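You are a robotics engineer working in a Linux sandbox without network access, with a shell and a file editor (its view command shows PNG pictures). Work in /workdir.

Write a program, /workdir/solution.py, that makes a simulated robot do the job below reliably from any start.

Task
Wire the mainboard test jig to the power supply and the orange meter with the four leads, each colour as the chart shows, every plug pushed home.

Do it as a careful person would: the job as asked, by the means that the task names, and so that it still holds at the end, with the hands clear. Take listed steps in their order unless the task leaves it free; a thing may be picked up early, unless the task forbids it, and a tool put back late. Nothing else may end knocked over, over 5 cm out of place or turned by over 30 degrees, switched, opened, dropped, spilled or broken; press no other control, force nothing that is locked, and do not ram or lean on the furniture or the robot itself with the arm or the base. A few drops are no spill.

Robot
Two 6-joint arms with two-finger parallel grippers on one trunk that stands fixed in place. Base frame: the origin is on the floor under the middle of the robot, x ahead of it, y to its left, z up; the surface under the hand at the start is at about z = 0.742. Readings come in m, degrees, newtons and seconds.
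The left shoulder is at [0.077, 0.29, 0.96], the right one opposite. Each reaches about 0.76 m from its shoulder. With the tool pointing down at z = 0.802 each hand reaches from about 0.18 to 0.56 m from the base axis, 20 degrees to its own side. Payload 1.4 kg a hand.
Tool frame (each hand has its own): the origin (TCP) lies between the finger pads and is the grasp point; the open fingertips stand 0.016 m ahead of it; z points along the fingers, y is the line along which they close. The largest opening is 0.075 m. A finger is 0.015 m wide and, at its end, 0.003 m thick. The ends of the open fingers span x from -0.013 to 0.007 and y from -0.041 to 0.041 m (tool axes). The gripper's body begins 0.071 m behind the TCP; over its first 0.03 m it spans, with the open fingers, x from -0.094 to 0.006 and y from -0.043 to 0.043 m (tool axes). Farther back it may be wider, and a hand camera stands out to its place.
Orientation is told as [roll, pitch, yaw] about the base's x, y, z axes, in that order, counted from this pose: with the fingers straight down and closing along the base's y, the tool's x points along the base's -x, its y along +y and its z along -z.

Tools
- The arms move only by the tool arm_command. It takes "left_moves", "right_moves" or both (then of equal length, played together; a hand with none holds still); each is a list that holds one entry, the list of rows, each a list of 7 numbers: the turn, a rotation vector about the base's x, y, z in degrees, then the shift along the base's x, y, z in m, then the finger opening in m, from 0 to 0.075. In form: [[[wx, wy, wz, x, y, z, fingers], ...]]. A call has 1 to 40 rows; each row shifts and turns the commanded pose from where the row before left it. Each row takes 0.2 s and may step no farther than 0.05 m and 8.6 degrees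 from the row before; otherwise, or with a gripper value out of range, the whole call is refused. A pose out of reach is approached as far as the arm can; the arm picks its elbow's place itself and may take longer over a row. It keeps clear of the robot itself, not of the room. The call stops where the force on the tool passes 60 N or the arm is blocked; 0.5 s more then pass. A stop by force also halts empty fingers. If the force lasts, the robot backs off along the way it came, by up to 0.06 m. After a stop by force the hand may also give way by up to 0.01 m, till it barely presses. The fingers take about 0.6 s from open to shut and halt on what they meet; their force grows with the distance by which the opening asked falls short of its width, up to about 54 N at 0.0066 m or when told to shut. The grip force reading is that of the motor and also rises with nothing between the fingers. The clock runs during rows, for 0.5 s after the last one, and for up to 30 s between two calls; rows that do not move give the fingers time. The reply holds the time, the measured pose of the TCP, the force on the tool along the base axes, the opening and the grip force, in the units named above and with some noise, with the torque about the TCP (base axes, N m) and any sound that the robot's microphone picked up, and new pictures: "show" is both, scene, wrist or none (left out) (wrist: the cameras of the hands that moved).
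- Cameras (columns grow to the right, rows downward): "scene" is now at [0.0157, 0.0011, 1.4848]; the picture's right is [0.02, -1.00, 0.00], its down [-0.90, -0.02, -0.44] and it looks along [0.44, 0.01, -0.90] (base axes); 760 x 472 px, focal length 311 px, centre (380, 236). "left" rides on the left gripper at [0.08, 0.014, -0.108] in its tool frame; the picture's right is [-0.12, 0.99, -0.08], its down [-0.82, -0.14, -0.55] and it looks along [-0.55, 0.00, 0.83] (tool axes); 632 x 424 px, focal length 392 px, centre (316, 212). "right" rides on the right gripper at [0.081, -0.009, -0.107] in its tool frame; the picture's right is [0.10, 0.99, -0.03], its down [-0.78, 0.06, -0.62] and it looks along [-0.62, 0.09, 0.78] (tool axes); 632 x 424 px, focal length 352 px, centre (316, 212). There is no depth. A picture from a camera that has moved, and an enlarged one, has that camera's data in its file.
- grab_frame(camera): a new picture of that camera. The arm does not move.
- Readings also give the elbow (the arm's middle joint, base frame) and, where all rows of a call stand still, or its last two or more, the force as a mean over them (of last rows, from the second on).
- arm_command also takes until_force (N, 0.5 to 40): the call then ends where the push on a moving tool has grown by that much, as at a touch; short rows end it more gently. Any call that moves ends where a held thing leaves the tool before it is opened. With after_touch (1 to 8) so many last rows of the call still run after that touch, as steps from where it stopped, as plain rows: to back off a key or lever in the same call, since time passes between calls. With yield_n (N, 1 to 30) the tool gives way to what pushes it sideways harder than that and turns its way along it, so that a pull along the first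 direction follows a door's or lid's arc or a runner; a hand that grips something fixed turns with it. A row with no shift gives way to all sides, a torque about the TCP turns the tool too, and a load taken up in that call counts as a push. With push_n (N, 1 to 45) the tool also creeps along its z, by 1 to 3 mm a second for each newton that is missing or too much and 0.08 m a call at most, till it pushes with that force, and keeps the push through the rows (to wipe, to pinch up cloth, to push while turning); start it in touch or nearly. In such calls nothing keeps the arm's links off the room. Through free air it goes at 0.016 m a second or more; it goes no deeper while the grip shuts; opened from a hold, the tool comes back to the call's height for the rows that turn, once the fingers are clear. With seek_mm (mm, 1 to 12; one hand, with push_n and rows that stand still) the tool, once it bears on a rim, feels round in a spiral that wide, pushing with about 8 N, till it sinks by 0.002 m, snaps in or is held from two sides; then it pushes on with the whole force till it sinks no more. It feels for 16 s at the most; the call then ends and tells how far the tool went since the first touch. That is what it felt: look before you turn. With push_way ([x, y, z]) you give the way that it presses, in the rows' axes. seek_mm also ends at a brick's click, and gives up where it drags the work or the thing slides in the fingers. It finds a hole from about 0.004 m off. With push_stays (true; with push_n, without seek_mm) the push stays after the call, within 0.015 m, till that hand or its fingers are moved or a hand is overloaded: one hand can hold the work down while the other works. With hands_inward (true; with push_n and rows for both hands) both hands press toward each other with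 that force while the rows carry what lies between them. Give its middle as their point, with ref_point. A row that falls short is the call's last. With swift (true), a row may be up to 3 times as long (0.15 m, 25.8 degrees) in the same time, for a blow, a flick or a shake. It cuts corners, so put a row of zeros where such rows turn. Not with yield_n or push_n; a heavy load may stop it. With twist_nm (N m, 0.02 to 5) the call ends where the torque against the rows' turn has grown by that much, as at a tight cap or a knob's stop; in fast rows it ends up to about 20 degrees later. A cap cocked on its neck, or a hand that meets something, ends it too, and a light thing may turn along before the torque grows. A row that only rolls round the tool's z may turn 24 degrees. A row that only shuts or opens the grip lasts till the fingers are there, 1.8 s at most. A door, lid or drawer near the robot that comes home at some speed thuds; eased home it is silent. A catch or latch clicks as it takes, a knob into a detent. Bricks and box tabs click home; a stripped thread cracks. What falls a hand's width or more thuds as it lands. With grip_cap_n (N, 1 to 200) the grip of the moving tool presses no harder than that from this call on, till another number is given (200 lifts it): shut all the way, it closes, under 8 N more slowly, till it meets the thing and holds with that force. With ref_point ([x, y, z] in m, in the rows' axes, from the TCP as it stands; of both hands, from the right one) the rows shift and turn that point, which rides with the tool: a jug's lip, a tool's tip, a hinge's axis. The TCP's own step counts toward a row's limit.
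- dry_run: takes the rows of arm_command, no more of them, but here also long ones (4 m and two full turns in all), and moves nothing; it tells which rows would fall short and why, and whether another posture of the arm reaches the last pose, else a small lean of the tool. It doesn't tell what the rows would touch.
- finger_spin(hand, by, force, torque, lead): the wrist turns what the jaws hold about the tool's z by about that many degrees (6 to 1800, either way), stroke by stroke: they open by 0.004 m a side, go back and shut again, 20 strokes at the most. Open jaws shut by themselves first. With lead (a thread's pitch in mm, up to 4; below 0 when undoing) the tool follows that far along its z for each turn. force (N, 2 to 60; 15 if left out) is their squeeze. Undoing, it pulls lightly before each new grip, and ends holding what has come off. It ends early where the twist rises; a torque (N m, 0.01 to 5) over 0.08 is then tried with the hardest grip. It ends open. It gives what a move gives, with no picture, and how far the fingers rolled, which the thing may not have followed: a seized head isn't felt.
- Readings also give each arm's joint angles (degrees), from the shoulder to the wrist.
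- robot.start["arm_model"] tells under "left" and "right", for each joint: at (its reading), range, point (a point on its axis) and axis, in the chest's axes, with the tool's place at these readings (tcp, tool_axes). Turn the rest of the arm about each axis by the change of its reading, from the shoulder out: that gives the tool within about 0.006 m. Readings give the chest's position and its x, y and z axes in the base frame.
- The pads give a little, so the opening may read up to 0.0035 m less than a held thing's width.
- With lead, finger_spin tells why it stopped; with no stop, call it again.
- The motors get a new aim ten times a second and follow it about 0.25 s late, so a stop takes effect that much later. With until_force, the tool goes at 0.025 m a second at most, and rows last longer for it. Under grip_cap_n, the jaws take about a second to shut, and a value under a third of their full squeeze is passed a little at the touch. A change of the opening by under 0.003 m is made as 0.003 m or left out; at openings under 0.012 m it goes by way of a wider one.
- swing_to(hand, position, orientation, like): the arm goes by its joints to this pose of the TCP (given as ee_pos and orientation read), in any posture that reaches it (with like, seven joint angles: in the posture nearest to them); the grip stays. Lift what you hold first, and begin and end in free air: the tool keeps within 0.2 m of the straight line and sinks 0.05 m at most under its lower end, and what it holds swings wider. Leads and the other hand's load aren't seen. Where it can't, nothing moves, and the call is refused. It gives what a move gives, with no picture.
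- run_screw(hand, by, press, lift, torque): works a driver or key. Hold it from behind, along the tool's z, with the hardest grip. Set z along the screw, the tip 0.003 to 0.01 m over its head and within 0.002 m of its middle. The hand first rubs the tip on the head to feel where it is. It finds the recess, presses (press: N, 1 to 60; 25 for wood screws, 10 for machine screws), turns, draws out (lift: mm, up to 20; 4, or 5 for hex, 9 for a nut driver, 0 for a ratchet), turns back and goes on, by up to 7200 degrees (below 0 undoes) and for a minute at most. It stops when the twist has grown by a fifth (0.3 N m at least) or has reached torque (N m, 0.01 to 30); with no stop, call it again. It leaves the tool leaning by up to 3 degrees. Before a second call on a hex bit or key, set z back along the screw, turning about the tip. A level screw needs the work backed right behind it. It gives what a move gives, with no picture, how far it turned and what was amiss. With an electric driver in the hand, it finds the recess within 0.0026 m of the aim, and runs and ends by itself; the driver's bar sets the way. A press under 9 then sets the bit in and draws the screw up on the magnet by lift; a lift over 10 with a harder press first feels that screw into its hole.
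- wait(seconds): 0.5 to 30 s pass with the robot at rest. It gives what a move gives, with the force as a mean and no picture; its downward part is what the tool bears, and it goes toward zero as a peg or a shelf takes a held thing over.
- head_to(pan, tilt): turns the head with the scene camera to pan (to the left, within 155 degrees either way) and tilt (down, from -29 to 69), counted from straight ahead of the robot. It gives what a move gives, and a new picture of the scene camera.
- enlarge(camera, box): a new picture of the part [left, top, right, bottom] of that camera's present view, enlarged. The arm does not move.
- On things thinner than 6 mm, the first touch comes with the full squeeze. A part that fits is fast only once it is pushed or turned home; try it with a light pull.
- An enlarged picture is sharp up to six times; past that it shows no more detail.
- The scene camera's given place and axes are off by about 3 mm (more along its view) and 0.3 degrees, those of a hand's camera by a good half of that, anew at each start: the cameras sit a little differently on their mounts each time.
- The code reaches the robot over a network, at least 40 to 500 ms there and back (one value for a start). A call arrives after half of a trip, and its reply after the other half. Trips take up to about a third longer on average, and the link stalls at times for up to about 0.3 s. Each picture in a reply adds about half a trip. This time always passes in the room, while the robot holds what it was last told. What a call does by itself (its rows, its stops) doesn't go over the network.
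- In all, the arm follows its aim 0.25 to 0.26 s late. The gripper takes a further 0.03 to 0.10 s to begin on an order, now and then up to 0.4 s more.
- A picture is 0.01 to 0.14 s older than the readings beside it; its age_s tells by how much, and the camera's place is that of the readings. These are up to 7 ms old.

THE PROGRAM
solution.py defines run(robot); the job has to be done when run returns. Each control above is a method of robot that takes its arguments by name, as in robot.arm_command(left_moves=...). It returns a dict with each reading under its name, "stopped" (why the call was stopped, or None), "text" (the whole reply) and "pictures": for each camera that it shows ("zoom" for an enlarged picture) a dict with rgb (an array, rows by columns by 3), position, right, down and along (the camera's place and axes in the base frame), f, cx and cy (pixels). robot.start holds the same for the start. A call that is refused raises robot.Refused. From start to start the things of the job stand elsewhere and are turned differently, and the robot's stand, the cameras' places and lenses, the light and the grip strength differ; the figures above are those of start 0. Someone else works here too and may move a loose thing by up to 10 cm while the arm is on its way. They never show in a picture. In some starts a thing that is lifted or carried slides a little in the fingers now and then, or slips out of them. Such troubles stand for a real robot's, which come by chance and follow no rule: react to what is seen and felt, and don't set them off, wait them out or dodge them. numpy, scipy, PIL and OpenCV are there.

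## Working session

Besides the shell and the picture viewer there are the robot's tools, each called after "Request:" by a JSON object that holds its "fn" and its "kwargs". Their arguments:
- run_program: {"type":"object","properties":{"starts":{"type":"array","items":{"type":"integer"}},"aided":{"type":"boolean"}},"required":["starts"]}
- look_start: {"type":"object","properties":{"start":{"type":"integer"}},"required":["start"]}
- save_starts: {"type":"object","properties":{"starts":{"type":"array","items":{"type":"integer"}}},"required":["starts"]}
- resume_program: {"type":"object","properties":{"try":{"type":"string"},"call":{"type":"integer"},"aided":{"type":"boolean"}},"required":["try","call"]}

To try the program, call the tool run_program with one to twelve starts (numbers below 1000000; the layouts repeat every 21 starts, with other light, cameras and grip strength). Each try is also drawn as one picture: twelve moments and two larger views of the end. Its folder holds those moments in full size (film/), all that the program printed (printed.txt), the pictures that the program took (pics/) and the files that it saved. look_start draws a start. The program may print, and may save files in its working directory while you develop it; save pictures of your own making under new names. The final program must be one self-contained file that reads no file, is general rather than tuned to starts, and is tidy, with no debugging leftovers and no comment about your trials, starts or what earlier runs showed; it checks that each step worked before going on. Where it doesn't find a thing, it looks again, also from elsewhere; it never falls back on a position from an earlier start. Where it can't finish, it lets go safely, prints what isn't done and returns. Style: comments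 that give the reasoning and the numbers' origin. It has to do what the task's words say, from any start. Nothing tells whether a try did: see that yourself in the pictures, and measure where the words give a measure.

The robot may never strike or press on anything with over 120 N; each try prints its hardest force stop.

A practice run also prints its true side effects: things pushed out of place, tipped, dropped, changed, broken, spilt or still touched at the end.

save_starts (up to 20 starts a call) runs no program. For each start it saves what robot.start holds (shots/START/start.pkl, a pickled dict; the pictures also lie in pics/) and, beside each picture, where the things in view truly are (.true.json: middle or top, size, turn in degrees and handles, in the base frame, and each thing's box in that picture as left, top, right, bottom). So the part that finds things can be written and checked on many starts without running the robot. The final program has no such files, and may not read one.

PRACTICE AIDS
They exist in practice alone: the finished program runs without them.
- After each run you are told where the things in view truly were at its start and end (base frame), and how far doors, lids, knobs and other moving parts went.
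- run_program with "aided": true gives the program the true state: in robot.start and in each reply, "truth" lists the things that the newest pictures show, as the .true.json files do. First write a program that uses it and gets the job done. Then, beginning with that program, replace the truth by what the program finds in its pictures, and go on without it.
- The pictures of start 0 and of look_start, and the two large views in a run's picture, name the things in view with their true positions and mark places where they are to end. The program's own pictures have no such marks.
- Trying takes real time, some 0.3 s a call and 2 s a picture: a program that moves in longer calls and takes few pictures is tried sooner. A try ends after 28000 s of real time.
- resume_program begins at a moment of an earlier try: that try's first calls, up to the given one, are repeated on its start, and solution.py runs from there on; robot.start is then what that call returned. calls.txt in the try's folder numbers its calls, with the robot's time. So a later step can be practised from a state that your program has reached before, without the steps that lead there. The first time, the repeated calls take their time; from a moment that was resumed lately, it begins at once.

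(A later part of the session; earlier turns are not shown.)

```bash
cd /workdir && wc -l src/*.py && cat src/i_skill.py
```

```text
   178 src/a_geom.py
   105 src/b_kin.py
   142 src/c_arm.py
   168 src/d_see.py
   317 src/e_bench.py
   150 src/f_plan.py
   136 src/g_calib.py
    58 src/h_hold.py
   431 src/i_skill.py
   347 src/j_job.py
  2032 total
# ---------------------------------------------------------------- handling

# The finger openings that go with a good grip. A plug is square, and may be caught by its faces or by its edges.
PLUG_READS, EDGE_READS, CABLE_READS = (9 * MM, 17.5 * MM), (12.5 * MM, 17.5 * MM), (0.4 * MM, 5 * MM)
BEND = 0.55     # mm per N by which the fingers stay behind where the motors read them when they press sideways
INWARD = np.array([1.0, 0, 0])
TOUCH = 2.5 * INWARD        # half of what makes the supply slide


def descend(pilot, grasp, lowest, slant=np.zeros(3)):
    """Lower the hand to a height over the grasp, or until it is held up; returns the height that it has come to."""
    arm = pilot.arm
    pilot.hop(arm.reach(grasp.moved(HOVER * UP)), slant)
    arm.approach([grasp.moved(height * MM * UP) for height in (42, 30, 21, 15)])
    height = np.inf
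    for aim in np.arange(11 * MM, lowest - MM, -3 * MM):
        arm.press([grasp.moved(aim * UP)])
        before, height = height, (arm.frame().origin - grasp.origin)[2]
        # Higher up than the bench can be, a hand that only lags is more likely held by a joint's friction.
        if height > aim + 2 * MM and (height < 4 * MM or before - height < MM):
            break
    print('  touch', round(aim * 1e3), ((arm.frame().origin - grasp.origin) * 1e3).round(1), arm.read('wrist_force'))  #D
    arm.press([grasp.moved((height - MM) * UP)])
    return height


def square_up(pilot, grasp):
    """Change a grip on a plug's edges, in which it would swivel under the push, for one on its faces.

    It is the cable's twist that stands a plug on an edge. So the hand rolls until the fingers meet its faces,
    and rolls back with just so much play between them that it settles on the bench."""
    arm, lying = pilot.arm, grasp @ pilot.hold.inverse()
    for roll in (25 * DEG, -25 * DEG):
        poses = [lying @ Frame((4 * share - 1) * MM * UP, turn(INWARD, share * roll)) @ pilot.hold
                 for share in np.linspace(0, 1, 6)]
        if (EDGE_READS[0] < arm.read('grip_width') < EDGE_READS[1] and
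                pilot.room(arm.reach(poses[-1].moved(6 * MM * UP))[None], JAW_GAP)[0] > 0):
            arm.grip(21 * MM)
            arm.press(poses)
            print('  rolled', roll / DEG, ((arm.frame().origin - poses[-1].origin) * 1e3).round(1), arm.read('wrist_force'))  #D
            arm.grip(arm.grip(0) + 3.5 * MM)
            arm.press(poses[::-1])
            arm.grip(0)
            print('  squared', arm.read('grip_width'), ((arm.frame().origin - grasp.origin) * 1e3).round(1), arm.read('wrist_force'))  #D


def pick(pilot, plug, hold, widths):
    """Take a lead with that hold. The fingertips are set on the bench, which fixes the height of the grip."""
    arm, grasp = pilot.arm, Frame.level(plug.middle, plug.azimuth) @ hold
    arm.opening = JAW_GAP
    if descend(pilot, grasp, -4 * MM) < 7 * MM:     # they may stand on a cable, but on nothing thicker
        pilot.hold = hold
        arm.grip(0)
        square_up(pilot, grasp)
    width = arm.read('grip_width')
    print('  grip', width, ((arm.frame().origin - grasp.origin) * 1e3).round(1), arm.read('wrist_force'))  #D
    # A cable that is caught beside the plug reads like a grip on its edges.
    with_cable = width > EDGE_READS[0] and pilot.bench.crowding(plug.colour, plug.middle, plug.azimuth, PLUG_WIDTH) > 8
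    if with_cable or not widths[0] < width < widths[1]:
        arm.grip(JAW_GAP)
        pilot.hold = None
    arm.press([grasp.moved(share * HOVER * UP) for share in (0.3, 0.6, 1)])
    if not pilot.hold:
        pilot.bench.misses.append(grasp.world(FINGERTIPS))
        raise Failed(f'the fingers stayed {width / MM:.1f} mm apart and did not get the {plug.colour} lead')


def lay_down(pilot, place):
    """Lay the held plug on the bench in the pose `place`.

    One that hangs by its cable would slide off to any side if it were lowered straight down. So the hand comes
    down at a slant, which sets the plug down first and lays the cable out behind it."""
    grasp = place @ pilot.hold
    descend(pilot, grasp, 2 * MM, loose_end(pilot.hold) * place.axes @ [1.3, 0, 1])
    pilot.arm.grip(JAW_GAP)
    pilot.hold = None
    pilot.arm.press([grasp.moved(share * HOVER * UP) for share in (0.3, 0.6, 1)])


def dangle(pilot, top):
    """Hold the lead so that its cable hangs down from that point, or as near to it as the arm can."""
    arm, random, count = pilot.arm, pilot.random, 6000
    misses = random.normal(0, 1, (count, 3)) * random.uniform(0, 0.3, (count, 1)) ** 2
    tool = pilot.postures(top + misses, [30, -50, -110], [170, 50, 110])
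    bend = apply(tool, pilot.hold.local([-0.055, 0, 0]))        # the cable turns down this far behind the held plug
    q = arm.solve(tool, top + misses - bend)
    # With the fingers raised, the cable would fall back over the hand.
    cost = 30 * norm(misses) + 15 * bend[:, 2] + 2 * np.maximum(tool[:, 2, 2], 0) + 0.5 * norm((q - arm.q)[:, 3:])
    cost += 200 * np.maximum(0.03 - pilot.room(q, PLUG_WIDTH), 0)
    best = cost.argmin()
    print('  dangle', pilot.bench.frame.local(top).round(2), misses[best].round(2), bend[best].round(2), np.degrees(q[best]).round(), tool[best, 2, 2].round(2))  #D
    pilot.go(q[best])


def shove(pilots, spots, free=1):
    """Lead the shut fingertips along a level line of points, the first `free` of which are to touch no device.

    The hand leans as there is the most room. False if no arm can do it."""
    way = unit(spots[-1] - spots[0])
    checks = [(spot, np.eye(3)) for spot in [spots[0] + HOVER * UP, *spots[:free]]]
    checks.append((spots[0], turn(np.cross(UP, way), 10 * DEG)))        # as it tilts when its tips are held back
    for pilot in pilots:
        arm, tools = pilot.arm, pilot.postures(np.tile(spots[0], (2000, 1)), [130, -35, -110], [220, 35, 110])
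        room = np.where(arm.slack(arm.solve(tools, spots[-1] - tools @ FINGERTIPS)) > 5 * DEG, 1.0, -1)
        for spot, tilt in checks:
            tools, room = tools[room > 0], room[room > 0]
            if len(tools):
                room = np.minimum(room, pilot.room(arm.solve(tilt @ tools, spot - tilt @ tools @ FINGERTIPS), 0))
        if np.any(room > 0):
            poses = [Frame(spot - tools[room.argmax()] @ FINGERTIPS, tools[room.argmax()]) for spot in spots]
            arm.opening = 0
            pilot.hop(arm.reach(poses[0].moved(HOVER * UP)))
            arm.approach([poses[0].moved(share * HOVER * UP) for share in (0.6, 0.35, 0.2)])
            force = 0
            print('  shove', arm.side, room.max(), poses[0].axes.T @ way, poses[0].axes[2])  #D
            for pose in poses:
                # A leaning hand that is held back would dig in. So it makes up for its lag, and lifts a little.
                arm.press([pose], force * (way + 0.3 * UP), FINGERTIPS)
                lag = (pose.world(FINGERTIPS) - arm.frame().world(FINGERTIPS)) @ way / MM
                print('    shove', round(lag, 1), round(force, 1), ((arm.frame().world(FINGERTIPS) - pose.world(FINGERTIPS)) * 1e3).round(1), arm.read('wrist_force'))  #D
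                force = np.clip(force + 0.3 * (lag - 2), 0, 12)     # the wrist gives 1 mm for each 0.3 N
            halfway = poses[len(poses) // 2]
            arm.press([halfway, halfway.moved(HOVER * UP)])
            return True
    return False


def turn_supply(pilots, angle):
    """Turn the supply about its rear by pushing its side near the front, as low as may be so that it does not tip."""
    bench = pilots[0].bench
    # Friction and the arm's bending keep the fingertips about 6 mm behind their aim.
    pushes = np.linspace(-0.02, 6 * MM + SUPPLY_PIVOT[1] * abs(angle), 20) - bench.scale * SUPPLY_SIZE[0] / 2
    if not any(shove(pilots, [bench.supply.world([np.sign(angle) * push, 0.012, height]) for push in pushes])
               for height in (0.04, 0.07, 0.1)):
        raise Failed('neither arm can turn the supply')


def rake(pilots, plug):
    """Draw a plug out into the open by its sleeve, body or pin: shut fingers get in where open ones do not."""
    bench, random = pilots[0].bench, pilots[0].random
    lines = [plug.middle + along * MM * heading(plug.azimuth) - 2 * MM * UP +
             np.outer(np.linspace(-gap * MM, 0.09, 8), heading(plug.azimuth + way * DEG))
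             for along, gap in ((-22, 12), (0, 16), (22, 12)) for way in (-120, -90, -60, 60, 90, 120)]
    lines.sort(key=lambda line: -bench.free_ground(plug.colour, line).sum() * random.uniform(0.7, 1))
    if not any(shove(pilots, line) for line in lines[:9]):
        raise Failed(f'no way was found to get at the {plug.colour} plug')


def wipe_off(pilots, point, azimuth):
    """Push a cable sideways off a panel, and as nearly as may be toward the mat's middle, which gives it slack."""
    ways = heading(azimuth + np.array([-135, -110, -90, -70, -45, 45, 70, 90, 110, 135]) * DEG)
    ways = ways[np.argsort(ways @ (point - pilots[0].bench.frame.world([0, -0.15, 0])))]
    if not any(shove(pilots, point - 2 * MM * UP + np.outer(np.linspace(-0.012, length, 8), way), free=8)
               for length in (0.07, 0.025) for way in ways):
        raise Failed('the cable that lies across it is out of reach')


def hold_down_supply(pilot):
    """Bear down on the supply's top with the shut fingertips, which more than doubles what it takes to slide it.

    Returns the hand's pose, or None if it cannot get there."""
    arm, bench = pilot.arm, pilot.bench
    _, depth, height = bench.scale * SUPPLY_SIZE
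    spots = bench.supply.world(pilot.random.uniform([-0.03, 0.05, height], [0.03, depth - 0.02, height], (3000, 3)))
    tools = pilot.postures(spots, [120, -35, -110], [220, 35, 110])
    low, high = [arm.solve(tools, spots + rise * UP - tools @ FINGERTIPS) for rise in (0.015, HOVER)]
    # The robot keeps the arms' aims apart, and that of a pushing hand lies about 0.04 m beyond it.
    gap = pilot.gap_to_mate(*pilot.spheres(low, 0)) - 0.04
    gap[np.minimum(pilot.room(low, 0), pilot.room(high, 0)) < 0.01] = -1
    best = np.argmin(tools[:, 2, 2] - 20 * np.minimum(gap, 0.06))       # upright, if there is room
    print('    gap', gap[best], tools[best, 2, 2], np.degrees(low[best]).round(), bench.supply.local(spots[best]))  #D
    if gap[best] < 0:
        return None
    pose = Frame(spots[best] - tools[best] @ FINGERTIPS, tools[best])
    arm.opening = 0
    try:
        pilot.go(arm.reach(pose.moved(HOVER * UP)))
        arm.approach([pose.moved(share * HOVER * UP) for share in (0.6, 0.35, 0.2)])
        arm.press([pose])
        arm.press([pose], bench.supply.axes @ [0, -5, -25], FINGERTIPS)
    except Failed as trouble:
        print(f'The supply cannot be held down: {trouble}.')
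        return None
    return pose


def sight_socket(insertion, name):
    """The socket's hole as the hand camera sees it, from a pose as near to the insertion's as shows it well."""
    pilot = insertion.pilot
    arm, bench, socket = pilot.arm, pilot.bench, pilot.bench.sockets[name]
    turns = pilot.random.normal(0, 1, (3000, 3)) * pilot.random.uniform(0, 0.9, (3000, 1))
    tool = Rotation.from_rotvec(turns).as_matrix() @ (insertion.pin @ insertion.hold).axes
    # 21 degrees off the tool's axis and 8 to one side, the view passes both the picture's edge and the held plug.
    aside = pilot.random.choice([-8, 8], len(tool)) * DEG
    sight = turn([0, 1, 0], -21 * DEG) @ turn([1, 0, 0], aside) @ UP
    distance = pilot.random.uniform(0.16, 0.26, len(tool))
    q = arm.solve(tool, socket.panel.origin - apply(tool, arm.mount.origin * [1, 0, 1] + distance[:, None] * sight))
    squareness = -apply(tool, sight) @ socket.panel.axes[:, 2]
    cost = norm(turns) + 2 * distance + 10 * np.maximum(0.45 - squareness, 0) - 0.5 * squareness
    cost += 100 * np.maximum(0.012 - pilot.room(q, PLUG_WIDTH), 0)
    patch = Patch(socket.panel, (-0.02, 0.02), (-0.02, 0.02), 0.4 * MM)
    for _ in range(2):
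        best = cost.argmin()
        pilot.hop(q[best])
        views = arm.look(socket.panel.origin, 1200)
        for ring in find_rings(views, patch, bench.scale * RING_RADIUS):
            miss, ray = ring.point - socket.panel.origin, unit(ring.point - views[0].frame.origin)
            print('  ring', ring.colour, round(ring.score, 2), (miss * 1e3).round(1), ((miss - ray * (miss @ ray)) * 1e3).round(1))  #D
            # The next socket is over twice that far away, and a cable across the ring takes up to half of its score.
            if ring.colour == socket.colour and ring.score > 0.45 and norm(miss) < 12 * MM:
                return ring.point - ray * (miss @ ray)      # along the ray the picture tells nothing
        cost[aside == aside[best]] += 1
    return None


class Pin:
    """The pin of a held plug at its socket.

    Its tip's place is counted in mm from the hole as seen: inward, across the fingers, and the way that they point.
    The hole may lie about 5 mm from where it was seen, so the pin is set down 10 mm short of it and slid across."""

    CLEAR = -24     # the depth from which the pin comes, and to which it backs off

    def __init__(self, insertion, hole, leeway):
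        self.pilot, self.arm = insertion.pilot, insertion.pilot.arm
        self.tip = insertion.hold.local([self.pilot.bench.scale * (PLUG_LENGTH / 2 + PIN_LENGTH), 0, 0])
        self.tool = (insertion.pin @ insertion.hold).axes
        inward = insertion.pin.axes[:, 0]
        across = unit(np.cross(self.tool[:, 2], inward))
        self.hole = Frame(hole, np.transpose([inward, across, np.cross(inward, across)]))
        self.down = -UP @ self.hole.axes * (1 - INWARD)     # across the pin, so zero for an upright one
        self.level, self.supply = norm(self.down) > 0.5, self.pilot.bench.supply
        self.plugs_home = self.arm.link.snaps - self.arm.link.pops
        self.surface = 4                    # the depth at which the panel is met; the arm's bending adds to it
        self.expected = (-leeway, 12)       # the depths between which that is believable
        self.deepest = PIN_LENGTH / MM + 3  # beyond this, the plug slips in the fingers or the device slides
        self.brace = None                   # the pose in which the other hand holds the device

    def pose(self, place, roll=0):
        axes = turn(self.hole.axes[:, 0], roll * DEG) @ self.tool
        return Frame(self.hole.world(np.multiply(place, MM)) - axes @ self.tip, axes)

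    def place(self):
        return self.hole.local(self.arm.frame().world(self.tip)) / MM

    def felt(self):
        """The force with which the tip presses, as far as the motors can tell."""
        return -np.array(self.arm.read('wrist_force')) @ self.hole.axes

    def press(self, place, force=np.zeros(3), rolls=(0,)):
        self.arm.press([self.pose(place, roll) for roll in rolls], self.hole.axes @ force, self.tip)
        print('    press', np.round(place, 1), '%g' % round(force[0], 1), '%g' % round(norm(force[1:]), 1), self.place().round(1), (np.array(self.arm.read('wrist_force')) @ self.hole.axes).round(0))  #D
        return self.place()

    def snapped(self):
        return self.arm.link.snaps - self.arm.link.pops > self.plugs_home

    def land(self, lane, along):
        """Set the tip on the panel, which is where it stays behind its aim and a light push gets it no farther.

        It comes from high enough up that the joints' friction, worth up to 8 mm, is all taken up on the way."""
        self.arm.press([self.pose([depth, lane, along]) for depth in (self.CLEAR, -15)])
        self.arm.approach([self.pose([depth, lane, along]) for depth in (-12, -9, -6.5)])
        for depth in range(-4, 15, 2):
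            tip = self.press([depth, lane, along])[0]
            overdue = self.level and depth > self.surface + 3       # the supply may give way to less than can be felt
            if overdue or (depth > tip + 2.5 and self.press([tip, lane, along], TOUCH)[0] < tip + 1.5):
                if not self.expected[0] < tip < self.expected[1]:
                    break
                self.surface, self.expected = tip, (tip - 4, tip + 4)
                return
        self.press([self.CLEAR, lane, along])
        raise Failed('the pin did not meet the panel where it should, so the plug or the panel has shifted')

    def nudge(self):
        """A light, straight push that sinks a tip which is on the hole's bevel; returns how deep it then is."""
        return self.press(self.place(), 4 * INWARD, (6, -6, 0))[0] - self.surface

    def sweep(self, lane, along):
        """Slide the tip over the panel; True if it seems to be caught.

        The tip slides the way the fingers point, which drives a caught pin in rather than out."""
        self.land(lane, along)
        aim, place, trail = np.array([self.surface, lane, along]), self.place(), []
        while True:
            before, place = place, self.press(aim, TOUCH)
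            # A tip that sticks must not be forced on: 11 N turn the plug in the fingers.
            # Unless it is at the hole, it is lifted so that it catches up with its aim.
            if self.felt()[2] > 5 and place[0] - self.surface < 1.5:
                if self.nudge() > 2:
                    return True
                self.press(aim - 1.5 * INWARD)
                place = self.press(aim, TOUCH)
            lag = aim[2] - place[2]
            trail.append([place[0], lag])
            self.surface, drag = np.median(trail[:-3] or trail[:1], axis=0)
            # In the hole, the tip has sunk by more than the readings scatter, and it stays behind its aim.
            if (place[0] - self.surface > 1.5 and lag - drag > 2.5) or lag > 10:
                self.nudge()
                return True
            if place[2] - 0.6 * lag > 8:        # the arm bends, so the tip drags still farther behind than is read
                return False
            # A step is shorter than the reach of the hole. Steering has no effect unless the tip is moving.
            steer = 0.25 * np.clip(place[2] - before[2], 0, 2) * (lane - place[1])
            aim[1:] = np.clip(aim[1] + steer, lane - 3, lane + 3), aim[2] + 1.4

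    def twists(self, span):
        """Rolls (degrees) that turn the plug to and fro through that span, or as much of it as there is room for."""
        slid = max(self.place()[0] - self.surface - PIN_LENGTH / MM, 0) if self.level else 0
        self.pilot.bench.place_supply(self.supply.moved(slid * MM * self.hole.axes[:, 0]))
        rolls = np.arange(-span, span + 1, 2)
        poses, middle = [self.pose([12 + slid, 0, 0], roll) for roll in rolls], len(rolls) // 2
        q = self.arm.solve(np.array([pose.axes for pose in poses]), np.array([pose.origin for pose in poses]))
        gaps = self.pilot.gaps(q, PLUG_WIDTH)
        blocked = np.any(gaps < np.minimum(gaps[:, [middle]] - 2 * MM, -5 * MM), axis=0)     # the margins allow 5 mm
        blocked = (blocked | (self.arm.slack(q) < 3 * DEG)) & (np.abs(rolls) > 4)
        free = sorted(rolls[~blocked & (blocked.cumsum() == blocked.cumsum()[middle])], key=abs)[:middle + 1]
        ends = [0, max(free), min(free), 0]
        return np.concatenate([np.linspace(a, b, 2 + abs(b - a) // 7)[1:] for a, b in zip(ends, ends[1:])])

    def push(self, span):
        """Push ever harder until the plug snaps or it is plain that it will not. True if the pin is in the hole.

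        The socket's spring takes up to about 20 N, but the supply slides under 5. So a level pin also bears down,
        the more so if the supply gives way. Twisting takes away the friction that this causes in the socket."""
        mouth = place = tip = self.place()
        down, fingers = self.down, self.tool[:, 2] @ self.hole.axes
        stiff = self.tool @ unit(self.arm.hand + self.tip) @ self.hole.axes
        force, share, relief, missed = 5, 0.8, 0, False
        print('    rolls', self.twists(span).min(), self.twists(span).max())  #D
        for count in range(60):
            load = force * INWARD + (2 if self.brace else min(share * force, 28)) * down
            aim = mouth + (place - mouth) * INWARD + ((place - mouth) @ down) * down
            try:
                place = self.press(aim, load - relief * stiff, self.twists(span))
            except Failed as trouble:
                print(f'Easing off: {trouble}.')
                break
            before, tip = tip, place - BEND * (load - (load @ fingers) * fingers)
            depth, gain, drop = tip[0] - self.surface, tip[0] - before[0], (tip - mouth) @ down
            # The first 7 mm of a socket are free, and it keeps a level pin from dropping.
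            missed = (count > 1 and place[0] - self.surface < 4.5) or (drop > 5 and depth < 7)
            strained = force > 32 or norm(self.felt()) > 42     # the robot stops a move at 60 N
            if self.snapped() or missed or strained or drop > 9 or depth > self.deepest:
                break
            # On the line from the wrist to the tip, a millimetre's error makes 8 N; friction reads as up to 12.
            relief = max(relief + 0.7 * ((self.felt() - load) @ stiff - 12), 0)
            if depth > 13 and gain > 1:         # deeper than where a plug snaps: the supply is sliding
                share = min(share + 0.15, 1.4)
            force = max(5, force * np.interp(gain, [0, 2.5, 5], [1.25, 1, 0.9]))        # no harder while it moves
        self.press(tip - max((tip - mouth) @ down - 3, 0) * down, 1.5 * INWARD)      # right a plug that has tilted
        return not missed

    def steady_supply(self):
        """Have the other hand hold the supply if it can. If not, the supply may slide for a while and is drawn back."""
        self.draw_back()
        self.brace = hold_down_supply(self.pilot.mate)
        self.deepest = self.place()[0] - self.surface + 25
        print('    brace', bool(self.brace))  #D

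    def draw_back(self):
        """Bring the supply back by its plug if it has slid away. Lifting a little eases it and locks the pin."""
        if self.brace:
            self.pilot.mate.arm.press([self.brace, self.brace.moved(HOVER * UP)])
        place, snapped = self.place(), self.snapped()
        slid = place[0] - self.surface - PIN_LENGTH / MM
        if snapped:         # the plug holds well enough to make up for earlier tries too
            slid += max(self.pilot.bench.strayed(self.supply)[0] @ self.hole.axes[:, 0], 0) / MM
        if slid > 15:       # less may be only the arm's bending, and does no harm
            for back in np.arange(0, slid + 8, 8):
                if self.snapped() == snapped and self.arm.slack(self.arm.reach(self.pose(place - back * INWARD))) > 0:
                    self.press(place - back * INWARD, -3 * self.down)
            for force in (6, 1.5):          # seat the plug again
                self.press(self.place(), force * (INWARD + self.down), self.twists(14))

    def regrip(self):
        """Let the plug straighten itself in case it is wedged, and take it farther back in case the fingers are
        what has met the panel."""
        place = self.place()
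        if not self.level:      # an upright plug that has not snapped is 12 mm deep at most
            place[0] = min(place[0], self.surface + 12)
        self.deepest = max(self.deepest, place[0] - self.surface + 7)
        self.arm.grip(self.arm.read('grip_width') + 8 * MM)
        self.tip = self.tip + 3 * MM * self.hole.axes[:, 0] @ self.tool
        self.arm.approach(3 * [self.pose(place)])
        if self.arm.grip(0) < PLUG_READS[0]:
            self.let_go()
            raise Failed('the plug fell out of the socket')

    def let_go(self):
        """Open the fingers by 4 mm a side, and draw them straight back as far as there is room."""
        self.arm.grip(self.arm.read('grip_width') + 8 * MM)
        self.pilot.hold = None
        hand = self.arm.frame()
        path = self.arm.solve(hand.axes, hand.world(np.outer([5, 12, 20, 30, 45, 60, 80, 100], -MM * UP)))
        free = self.pilot.room(path, self.arm.opening) > -5 * MM
        self.arm.move(path[:2 + np.argmin(np.r_[free[2:], False])])

    def enter(self, twist):
        """Search lane by lane. Where it was only friction that caught the tip, it is set down again farther on."""
        for lane in (0, 2.2, -2.2, 4.4, -4.4):      # a hole catches from about 1.7 mm off
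            along, caught = -10, True
            while caught and along < 5:
                caught = self.sweep(lane, along)
                if self.snapped() or (caught and self.push(twist)):
                    return
                along = max(along + 2.5, self.place()[2] - 3)
                self.press([self.CLEAR, *self.place()[1:]])
        raise Failed('the pin did not find the hole')

    def insert(self, twist):
        """True if the plug went home; False if it is left in the socket short of that."""
        self.pilot.hop(self.arm.reach(self.pose([self.CLEAR, 0, -10])))
        try:
            self.enter(twist)
            for remedy in [self.steady_supply, self.regrip] * 2 if self.level else [self.regrip] * 2:
                if not self.snapped():
                    remedy()
                    if not self.push(40):
                        self.press([self.CLEAR, *self.place()[1:]])
                        raise Failed('the pin came out of the hole again')
            self.draw_back()
        except Failed as trouble:
            # A plug that is in has to be left there: pulling at it would lift the meter out of its cradle.
            if not self.pilot.hold or self.place()[0] < self.surface + 5:
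                raise
            print(f'Leaving the plug as it is: {trouble}.')
        self.let_go()
        return self.snapped()
```

```bash
cd /workdir && cat src/j_job.py
```

```text
# ---------------------------------------------------------------- the job


# `lifts` are the places over which a loose lead is to be held up. `options` are the good ways into the socket, and
# `insertion` is the one to take, or None if the plug is first to be laid ready for them.
Task = namedtuple('Task', 'cost name plug lifts options insertion')


class Job:
    """Chooses and takes the steps."""

    def __init__(self, robot):
        self.link = Link(robot)
        self.bench = Bench(self.link)
        self.pilots = [Pilot(Arm(self.link, side), self.bench) for side in ('left', 'right')]
        self.pilots[0].mate, self.pilots[1].mate = self.pilots[::-1]
        self.random = np.random.default_rng(0)
        self.wiring, self.tries, self.wipes, self.turns = {}, Counter(), Counter(), 0
        self.failures = Counter()       # for each socket, how many of the latest tries in a row have gone wrong

    def look(self, points, focal, understand):
        """Take pictures of the points until they are understood, with the head turned another way each time."""
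        for pan in (0, 20, -20):
            try:
                return understand(self.bench.photograph(points, focal, pan))
            except Failed as trouble:
                print(f'Looking again: {trouble}.')
        raise Failed('the pictures could not be made sense of')

    def prepare(self):
        """Find the devices, read the chart and calibrate. That corrects the bench's height, so all is located anew."""
        bench = self.bench
        for pilot in self.pilots:
            pilot.arm.move([Arm.PARK])
            calibrate_mount(pilot.arm)
        ahead = np.transpose(grid(np.arange(0.2, 0.76, 0.05), np.arange(-0.55, 0.56, 0.05), [bench.height]))
        self.look(ahead, 1150, bench.find_fixtures)
        self.wiring = self.look(bench.chart.points()[::50, ::50], 700, bench.read_chart)
        self.survey()
        calibrate(self.pilots, bench)
        self.look([bench.sockets[name].panel.origin for name in SOCKET_NAMES[3:]], 1150, bench.find_fixtures)
        self.survey()
        bench.supply_home = bench.supply

    def survey(self):
        self.look(self.bench.ground().points()[::50, ::50], 1150, self.bench.survey)

    def partner(self, name):
        """The socket for the other end of the same lead."""
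        return next(other for other in self.wiring if self.wiring[other] == self.wiring[name] and other != name)

    def side(self, name):
        """-1 for a socket whose lead goes to the supply on the left, 1 if it goes to the meter on the right."""
        return -1 if 'supply' in name + self.partner(name) else 1

    def open_sockets(self):
        """The sockets whose turn it is. The jig is screwed down and comes first; the light meter comes last,
        when little is left to do that could pull at it. A socket that keeps failing is put off, then given up."""
        def rank(name):
            return self.tries[name] // 8, ['jig', 'supply', 'meter'].index(name.split()[0])

        names = [name for name in self.wiring if name not in self.bench.wired and self.tries[name] < 16]
        return [name for name in names if rank(name) == min(map(rank, names))]

    def trail(self, name):
        """Points from which a lead is to hang on its way to this socket, so that its lower plug comes to lie in the
        open on the lead's own side, with the cable straight and in front of the devices."""
        bench, colour = self.bench, self.wiring[name]
        places = self.random.uniform(MAT.low, MAT.high, (3000, 3)) * [1, 1, 0]
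        spots = bench.frame.world(places[self.side(name) * places[:, 0] > 0.1])
        front = pierce(bench.sockets[name].panel.world([0, -0.11, 0]), UP, bench.frame)
        free = bench.free_ground(colour, np.linspace(spots, (spots + front) / 2, 10))
        cost = 5 * np.maximum(0.06 - free[0], 0) + np.maximum(0.03 - free, 0).mean(0)
        cost += np.abs(norm(spots - front) - 0.28) - 0.3 * np.abs(bench.frame.local(spots)[:, 0])
        cost += 3 * np.maximum(0.14 - norm(spots - bench.supply.origin), 0)     # its tall case would bar the hand
        spot = spots[cost.argmin()]
        return [spot + along * (front - spot) + height * LEAD_LENGTH * UP
                for along, height in ((0, 1.1), (0.1, 0.78), (0.75, 0.45))]

    def resting_places(self, plug, options=()):
        """Poses on the mat round a plug, as middles and azimuths, and the cost of its lying there.

        A plug springs back by about 0.02 m and 25 degrees when it is let go. So it is not enough that one of
        the insertions can take it as it is laid: the poses round that one have to do too."""
        bench = self.bench
        x, _, z = bench.frame.local(plug.middle)
        starts = np.maximum(MAT.low[:2], [x - 0.3, -1]) + self.random.uniform(0, 0.025, 2)
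        ranges = (np.arange(starts[0], min(x + 0.3, MAT.high[0]), 0.025), np.arange(starts[1], MAT.high[1], 0.025),
                  plug.azimuth + np.arange(0, 360, 20) * DEG)
        xs, ys, azimuths = grid(*ranges)
        middles, ready = bench.frame.world(np.c_[xs, ys, z + 0 * xs]), np.zeros(len(xs), bool)
        for option in options:
            ready[~ready] = can_take(option.pilot, option.hold, middles[~ready], azimuths[~ready])
        costs = 60 * np.maximum(0.04 - bench.free_ground(plug.colour, middles), 0)
        costs += 100 * np.maximum(0.03 - bench.slack(plug.colour, middles), 0)
        # The wider blur leads toward good poses that one move does not reach.
        for weight, blur in ((6, [0.8, 0.8, 1.25]), (3, [4, 1, 3])):
            chance = ndimage.gaussian_filter(ready.reshape([len(values) for values in ranges]) * 1.0, blur,
                                             mode=['constant', 'constant', 'wrap'])
            costs += weight * (1 - chance.ravel())
        return middles, azimuths, costs

    def cable_costs(self, plug, middles):
        """What the way that its cable lies adds to the cost of moving the plug to each of these places."""
        course = self.bench.course(plug)
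        # Beyond its first 0.16 m the cable will stay where it lies, and the plug should not be laid on it.
        costs = sum(8 * np.maximum(0.035 - norm(middles - point), 0) for point in course[200::10])
        # A loop that hangs over the bench's edge takes up any slack that it is given, and draws the plugs after it.
        for far_side in course[self.bench.overhangs(course)][-1:]:
            costs = costs + 100 * np.maximum(norm(plug.middle - far_side) + 0.04 - norm(middles - far_side), 0)
        return costs

    def choose_place(self, pilot, hold, plug, places):
        """The cost and the pose of the best of the resting places in which this hold can lay the plug."""
        middles, azimuths, costs = places
        # A plug that is led pin first draws its cable straight behind it, and then stays as it is laid.
        shifts = middles - plug.middle - 0.05 * heading(azimuths)
        costs = costs + 6 * norm(shifts) - 6 * np.minimum((shifts * heading(azimuths)).sum(1), 0)
        costs += 0.4 * wrapped(azimuths - plug.azimuth) ** 2
        back = loose_end(hold)
        held = middles - back * heading(azimuths)
        costs += 60 * np.maximum(0.02 + MAT.distance(self.bench.frame.local(held)), 0)
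        costs += 100 * np.maximum(back - self.bench.slack(plug.colour, held), 0)
        # A plug that tips over the bench's edge drags its lead to the floor. It may stray by half of the loose end.
        foremost = self.bench.frame.local(middles + back / 2 * heading(azimuths))[:, 1] - back / 2
        costs += 60 * np.maximum(MAT.low[1] + 0.04 - foremost, 0)
        for some in np.array_split(np.argsort(costs), 20)[:12]:
            some = some[can_take(pilot, hold, middles[some], azimuths[some])]
            if len(some):
                return costs[some[0]], Frame.level(middles[some[0]], azimuths[some[0]])
        return np.inf, None

    def grips(self, plug):
        """Ways to take hold of a lead's end, as (cost, the plug as if its cable were straight, how far behind it)."""
        bench, course = self.bench, self.bench.course(plug)

        def cost(point, azimuth, width):
            misses = sum(norm(miss - point) < 0.02 for miss in bench.misses)
            return bench.crowding(plug.colour, point, azimuth, width) / 30 + 3 * misses

        grips = [(cost(plug.middle, plug.azimuth, PLUG_WIDTH), plug, 0)] if plug.score else []
        seen = sample(bench.maps[plug.colour], bench.ground().pixel(course))
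        lengths = np.cumsum(norm(np.diff(course, axis=0)))
        # What is missing of a lead whose plug does not show may hang over the bench's edge. An arch takes up 0.045 m.
        missing = LEAD_LENGTH - 0.045 * len(bench.anchors(plug.colour)) - lengths.max(initial=0)
        hidden = 0 if plug.score else np.clip(missing, 0, 0.12)
        for i in range(15, len(course) - 15, 8):
            back, azimuth = lengths[i] + hidden, azimuth_of(course[i - 15] - course[i + 15])
            if 0.035 < lengths[i] < 0.19 and seen[i - 15:i + 15].mean() > 0.8:
                grips.append((1 + 15 * back + cost(course[i], azimuth, 4 * MM),
                              plug._replace(middle=course[i] + back * heading(azimuth), azimuth=azimuth), back))
        return grips

    def lay_ready(self, plug, options, whim):
        """Move a plug that cannot be taken for its socket as it lies, by its body or else by its cable.

        `whim` is how much chance may add to the cost of each way of doing that."""
        ways = [(cost + 0.01 * abs(lean) + whim * self.random.random(), pilot, end, back,
                 hold_at(lean * DEG, camera_ahead, back, self.bench.scale * PLUG_WIDTH))
                for cost, end, back in self.grips(plug)
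                for pilot, camera_ahead, lean in itertools.product(self.pilots, (True, False), (0, 25, -25))]
        middles, azimuths, costs = self.resting_places(plug, options)
        places, plans = (middles, azimuths, costs + self.cable_costs(plug, middles)), []
        for cost, pilot, end, back, hold in sorted(ways, key=lambda way: way[0]):
            if len(plans) < 8 and can_take(pilot, hold, end.middle, [end.azimuth])[0]:
                more, place = self.choose_place(pilot, hold, end, places)
                plans.append((cost + more, pilot, end, back, hold, place))
        cost, pilot, end, back, hold, place = min(plans, key=lambda plan: plan[0], default=[None] * 6)
        if not place:
            print('  rake')  #D
            return rake(self.pilots, plug)
        print('  stage', pilot.arm.side, round(cost, 2), round(back, 3), self.bench.frame.local([end.middle, place.origin])[:, :2].ravel().round(3), round(end.azimuth / DEG), round(azimuth_of(place.axes[:, 0]) / DEG))  #D
        pick(pilot, end, hold, CABLE_READS if back else PLUG_READS)
        lay_down(pilot, place)

    def turn_to(self, colour):
        """Tell the pilots which lead is being worked on."""
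        for pilot in self.pilots:
            pilot.colour = colour

    def options(self, name):
        """The good ways into a socket, the best first. Each failure makes the choice wider."""
        self.turn_to(self.wiring[name])
        toward = unit(self.bench.sockets[self.partner(name)].panel.origin - self.bench.sockets[name].panel.origin)
        options = sorted((option for pilot in self.pilots for option in insertions(pilot, name, toward)),
                         key=lambda option: option.cost)
        return [option for option in options if option.cost < options[0].cost + 1 + 0.3 * self.tries[name]]

    def supply_turn(self, names):
        """By how much the supply has to be turned for a hand to get at these sockets.

        In all it stays within 22 degrees and 0.044 m of where it stood, clear of the 30 and 0.05 that are allowed."""
        bench, supply, costs = self.bench, self.bench.supply, {}
        for angle in np.array([0, -4, 4, -8, 8, -14, 14]) * DEG:
            bench.place_supply(supply @ Frame.level(SUPPLY_PIVOT, angle) @ Frame.level(-SUPPLY_PIVOT, 0))
            shift, turned = bench.strayed(bench.supply)
            if not costs or (costs[0] > 4 and self.turns < 5 and turned < 22 * DEG and norm(shift) < 0.044):
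                worst = max(min((option.cost for option in self.options(name)), default=20) for name in names)
                costs[angle] = worst + (angle != 0) * (2.5 + 4 * abs(angle) + 300 * max(norm(shift) - 0.03, 0))
        bench.place_supply(supply)
        return min(costs, key=costs.get)

    def lifts(self, plug, trail):
        """The places over which a loose lead is held: first over where it comes free last, then along its trail."""
        free = self.bench.uncovered(plug)
        covered = len(free) < len(self.bench.course(plug))
        # Cables that lie on this one ride up on its far plug by a hand's length before they slide off,
        # and that should be well away from the bench's edge.
        x, y, _ = self.bench.frame.local(free[-1])
        return [self.bench.frame.world([x, np.clip(y, -0.14, -0.1), LEAD_LENGTH + 0.07 + 0.18 * covered]), *trail]

    def reluctance(self, name, plug):
        """How much speaks for leaving this plug and socket till later."""
        bench, course = self.bench, self.bench.course(plug)
        covered = 1 - len(bench.uncovered(plug)) / len(course)
        cost = (covered > 0) + 4 * covered + 0.5 * self.tries[name] + self.failures[name]
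        # Of two sockets, the one goes first that the other's lead will arch over.
        cost += {'jig GND': 1, 'jig REF': 1, 'meter V': 3}.get(name, 0)
        # A lead that hangs over the bench's edge is taken up early, by the end that is nearer to that.
        cost -= np.mean(np.cumsum(bench.overhangs(course)) > 0)
        # A plug in front of the supply goes before another one is plugged in above it.
        return cost - 3 * ('supply' in name and norm(plug.middle - bench.supply.origin) < 0.08)

    def tasks(self, name):
        """What could be done next for this socket with each loose plug of its colour."""
        bench, colour, options = self.bench, self.wiring[name], self.options(name)
        trail = [] if bench.anchors(colour) else self.trail(name)
        for plug in bench.plugs:
            if plug.colour != colour or not options:
                continue
            lifts = trail and self.lifts(plug, trail)
            crowding = bench.crowding(colour, plug.middle, plug.azimuth, PLUG_WIDTH)
            cost = self.reluctance(name, plug) + min(crowding / 30, 3)      # 30 mm2 are a centimetre of cable
            print('   task', name, bench.frame.local(plug.middle)[:2].round(2), round(plug.azimuth / DEG), 'crowd', crowding, round(cost, 1))  #D
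            # An arm that has to stretch beyond 0.5 m cannot hold a lead up as high as it should.
            extras = np.array([option.cost + sum(10 * max(norm((spot - option.pilot.arm.foot)[:2]) - 0.5, 0)
                                                 for spot in lifts) for option in options])
            good = [option._replace(cost=extra) for option, extra in zip(options, extras - extras.min()) if extra < 2]
            # Where it has failed twice running, the plug had better lie somewhere else.
            yield Task(cost + (-1 if self.failures[name] % 3 == 2 else 2), name, plug, lifts, good, None)
            for option in good:
                if (plug.score and crowding <= 20 + 10 * self.tries[name] and
                        can_take(option.pilot, option.hold, plug.middle, [plug.azimuth])[0]):
                    # After a failure chance has a say, so that the same thing is not tried over and over.
                    extra = self.random.uniform(0, 2) if self.failures[name] else option.cost
                    yield Task(cost + (option.cost + extra) / 2, name, plug, lifts, good, option)

    def work_on(self, task):
        """Plug the task's socket, or else lay its plug ready for that."""
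        bench, name, insertion = self.bench, task.name, task.insertion
        self.turn_to(task.plug.colour)
        print(name, task.plug.colour, bench.frame.local(task.plug.middle)[:2].round(2), insertion and (insertion.pilot.arm.side, round(insertion.cost, 1), insertion.hold.axes[0].round(2)))  #D
        cable = 'supply' not in name and self.wipes[name] < 2 and bench.cable_over(name, task.plug.colour)
        if cable:       # what still seems to lie there after two wipes arches high above the socket
            self.wipes[name] += 1
            print('  wipe', cable)  #D
            return wipe_off(self.pilots, *cable)
        if not insertion:
            return self.lay_ready(task.plug, task.options, whim=0.3 + min(self.failures[name], 3))
        pilot = insertion.pilot
        pick(pilot, task.plug, insertion.hold, PLUG_READS)
        # The leads lie woven together, and would hook into each other once both their ends were in. So a loose
        # one is peeled up, lifted free, and trailed down again on its own side on the way to the socket.
        for top in task.lifts:
            dangle(pilot, top)
        hole = sight_socket(insertion, name)
        # Only the supply can have been moved. Once a new survey has confirmed its place, the pin may feel for it.
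        if hole is None and 'supply' in name and self.tries[name] % 2:
            raise Failed('it was not seen where it had been')
        if pilot.arm.read('grip_width') < PLUG_READS[0]:
            raise Failed('the plug has slipped from the fingers')
        pin = Pin(insertion, bench.sockets[name].panel.origin if hole is None else hole, 5 + self.tries[name] / 3)
        bench.snapped[name] = pin.insert(twist=40 if 'supply' in name else 14)
        bench.wired[name] = task.plug.colour

    def put_down(self, pilot):
        """Lay what the hand holds on free ground nearby."""
        if pilot.arm.grip(0) < CABLE_READS[0]:
            pilot.hold = None
            return
        held = pilot.arm.frame() @ pilot.hold.inverse()
        below = pierce(held.origin, UP, self.bench.ground().frame)
        plug = Plug(pilot.colour, below, azimuth_of(held.axes[:, 1]) - 90 * DEG, 1)
        _, place = self.choose_place(pilot, pilot.hold, plug, self.resting_places(plug))
        if not place:
            raise Failed(f'no place was found for the {pilot.colour} lead')
        lay_down(pilot, place)

    def clear_away(self):
        """Lay down whatever is held, and park. A hand that cannot lay its lead down lets go where it is."""
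        for attempt, pilot in itertools.product(range(6), self.pilots):
            try:
                if pilot.hold and attempt < 3:
                    self.put_down(pilot)
                if pilot.arm.opening == 0:
                    pilot.arm.grip(JAW_GAP)
                pilot.hold = None
                if not pilot.parked():
                    pilot.hop(Arm.PARK)
            except Failed as trouble:
                print(f'Clearing away: {trouble}.')

    def step(self):
        """Do the most promising thing for the sockets whose turn it is."""
        names = self.open_sockets()
        angle = 'supply' in names[0] and self.supply_turn(names)
        tasks = [] if angle else [task for name in names for task in self.tasks(name)]
        task = min(tasks, key=lambda task: task.cost, default=None)
        name = task.name if task else names[0]
        self.tries[name] += 1
        try:
            if angle:
                print('turning supply', angle / DEG)  #D
                self.turns += 1
                turn_supply(self.pilots, angle)
            elif task:
                self.work_on(task)
            else:
                raise Failed('neither arm reaches it')
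            self.failures[name] = 0
        except Failed as trouble:
            self.failures[name] += 1
            print(f'{name}: {trouble}.')
        self.clear_away()
        self.survey()

    def report(self):
        """Print what is not done."""
        doubts = [f'{name} has no plug' if name not in self.bench.wired else
                  f'the plug in {name} was not heard to snap home' if not self.bench.snapped[name] else
                  f'the plug in {name} was not seen at the end' if name in self.bench.unseen else None
                  for name in self.wiring] or ['the chart was not read']
        if self.bench.supply_home:
            shift, turned = self.bench.strayed(self.bench.supply)
            doubts.append((norm(shift) > 0.05 or turned > 30 * DEG) and 'the supply has been pushed out of place')
        print(f"Not done: {'; '.join(filter(None, doubts))}." if any(doubts) else 'All eight plugs are home.')


def run(robot):
    job = Job(robot)
    try:
        job.prepare()
        while job.open_sockets():
            job.step()
    except Failed as trouble:
        print(f'Giving up: {trouble}.')
    job.report()
```

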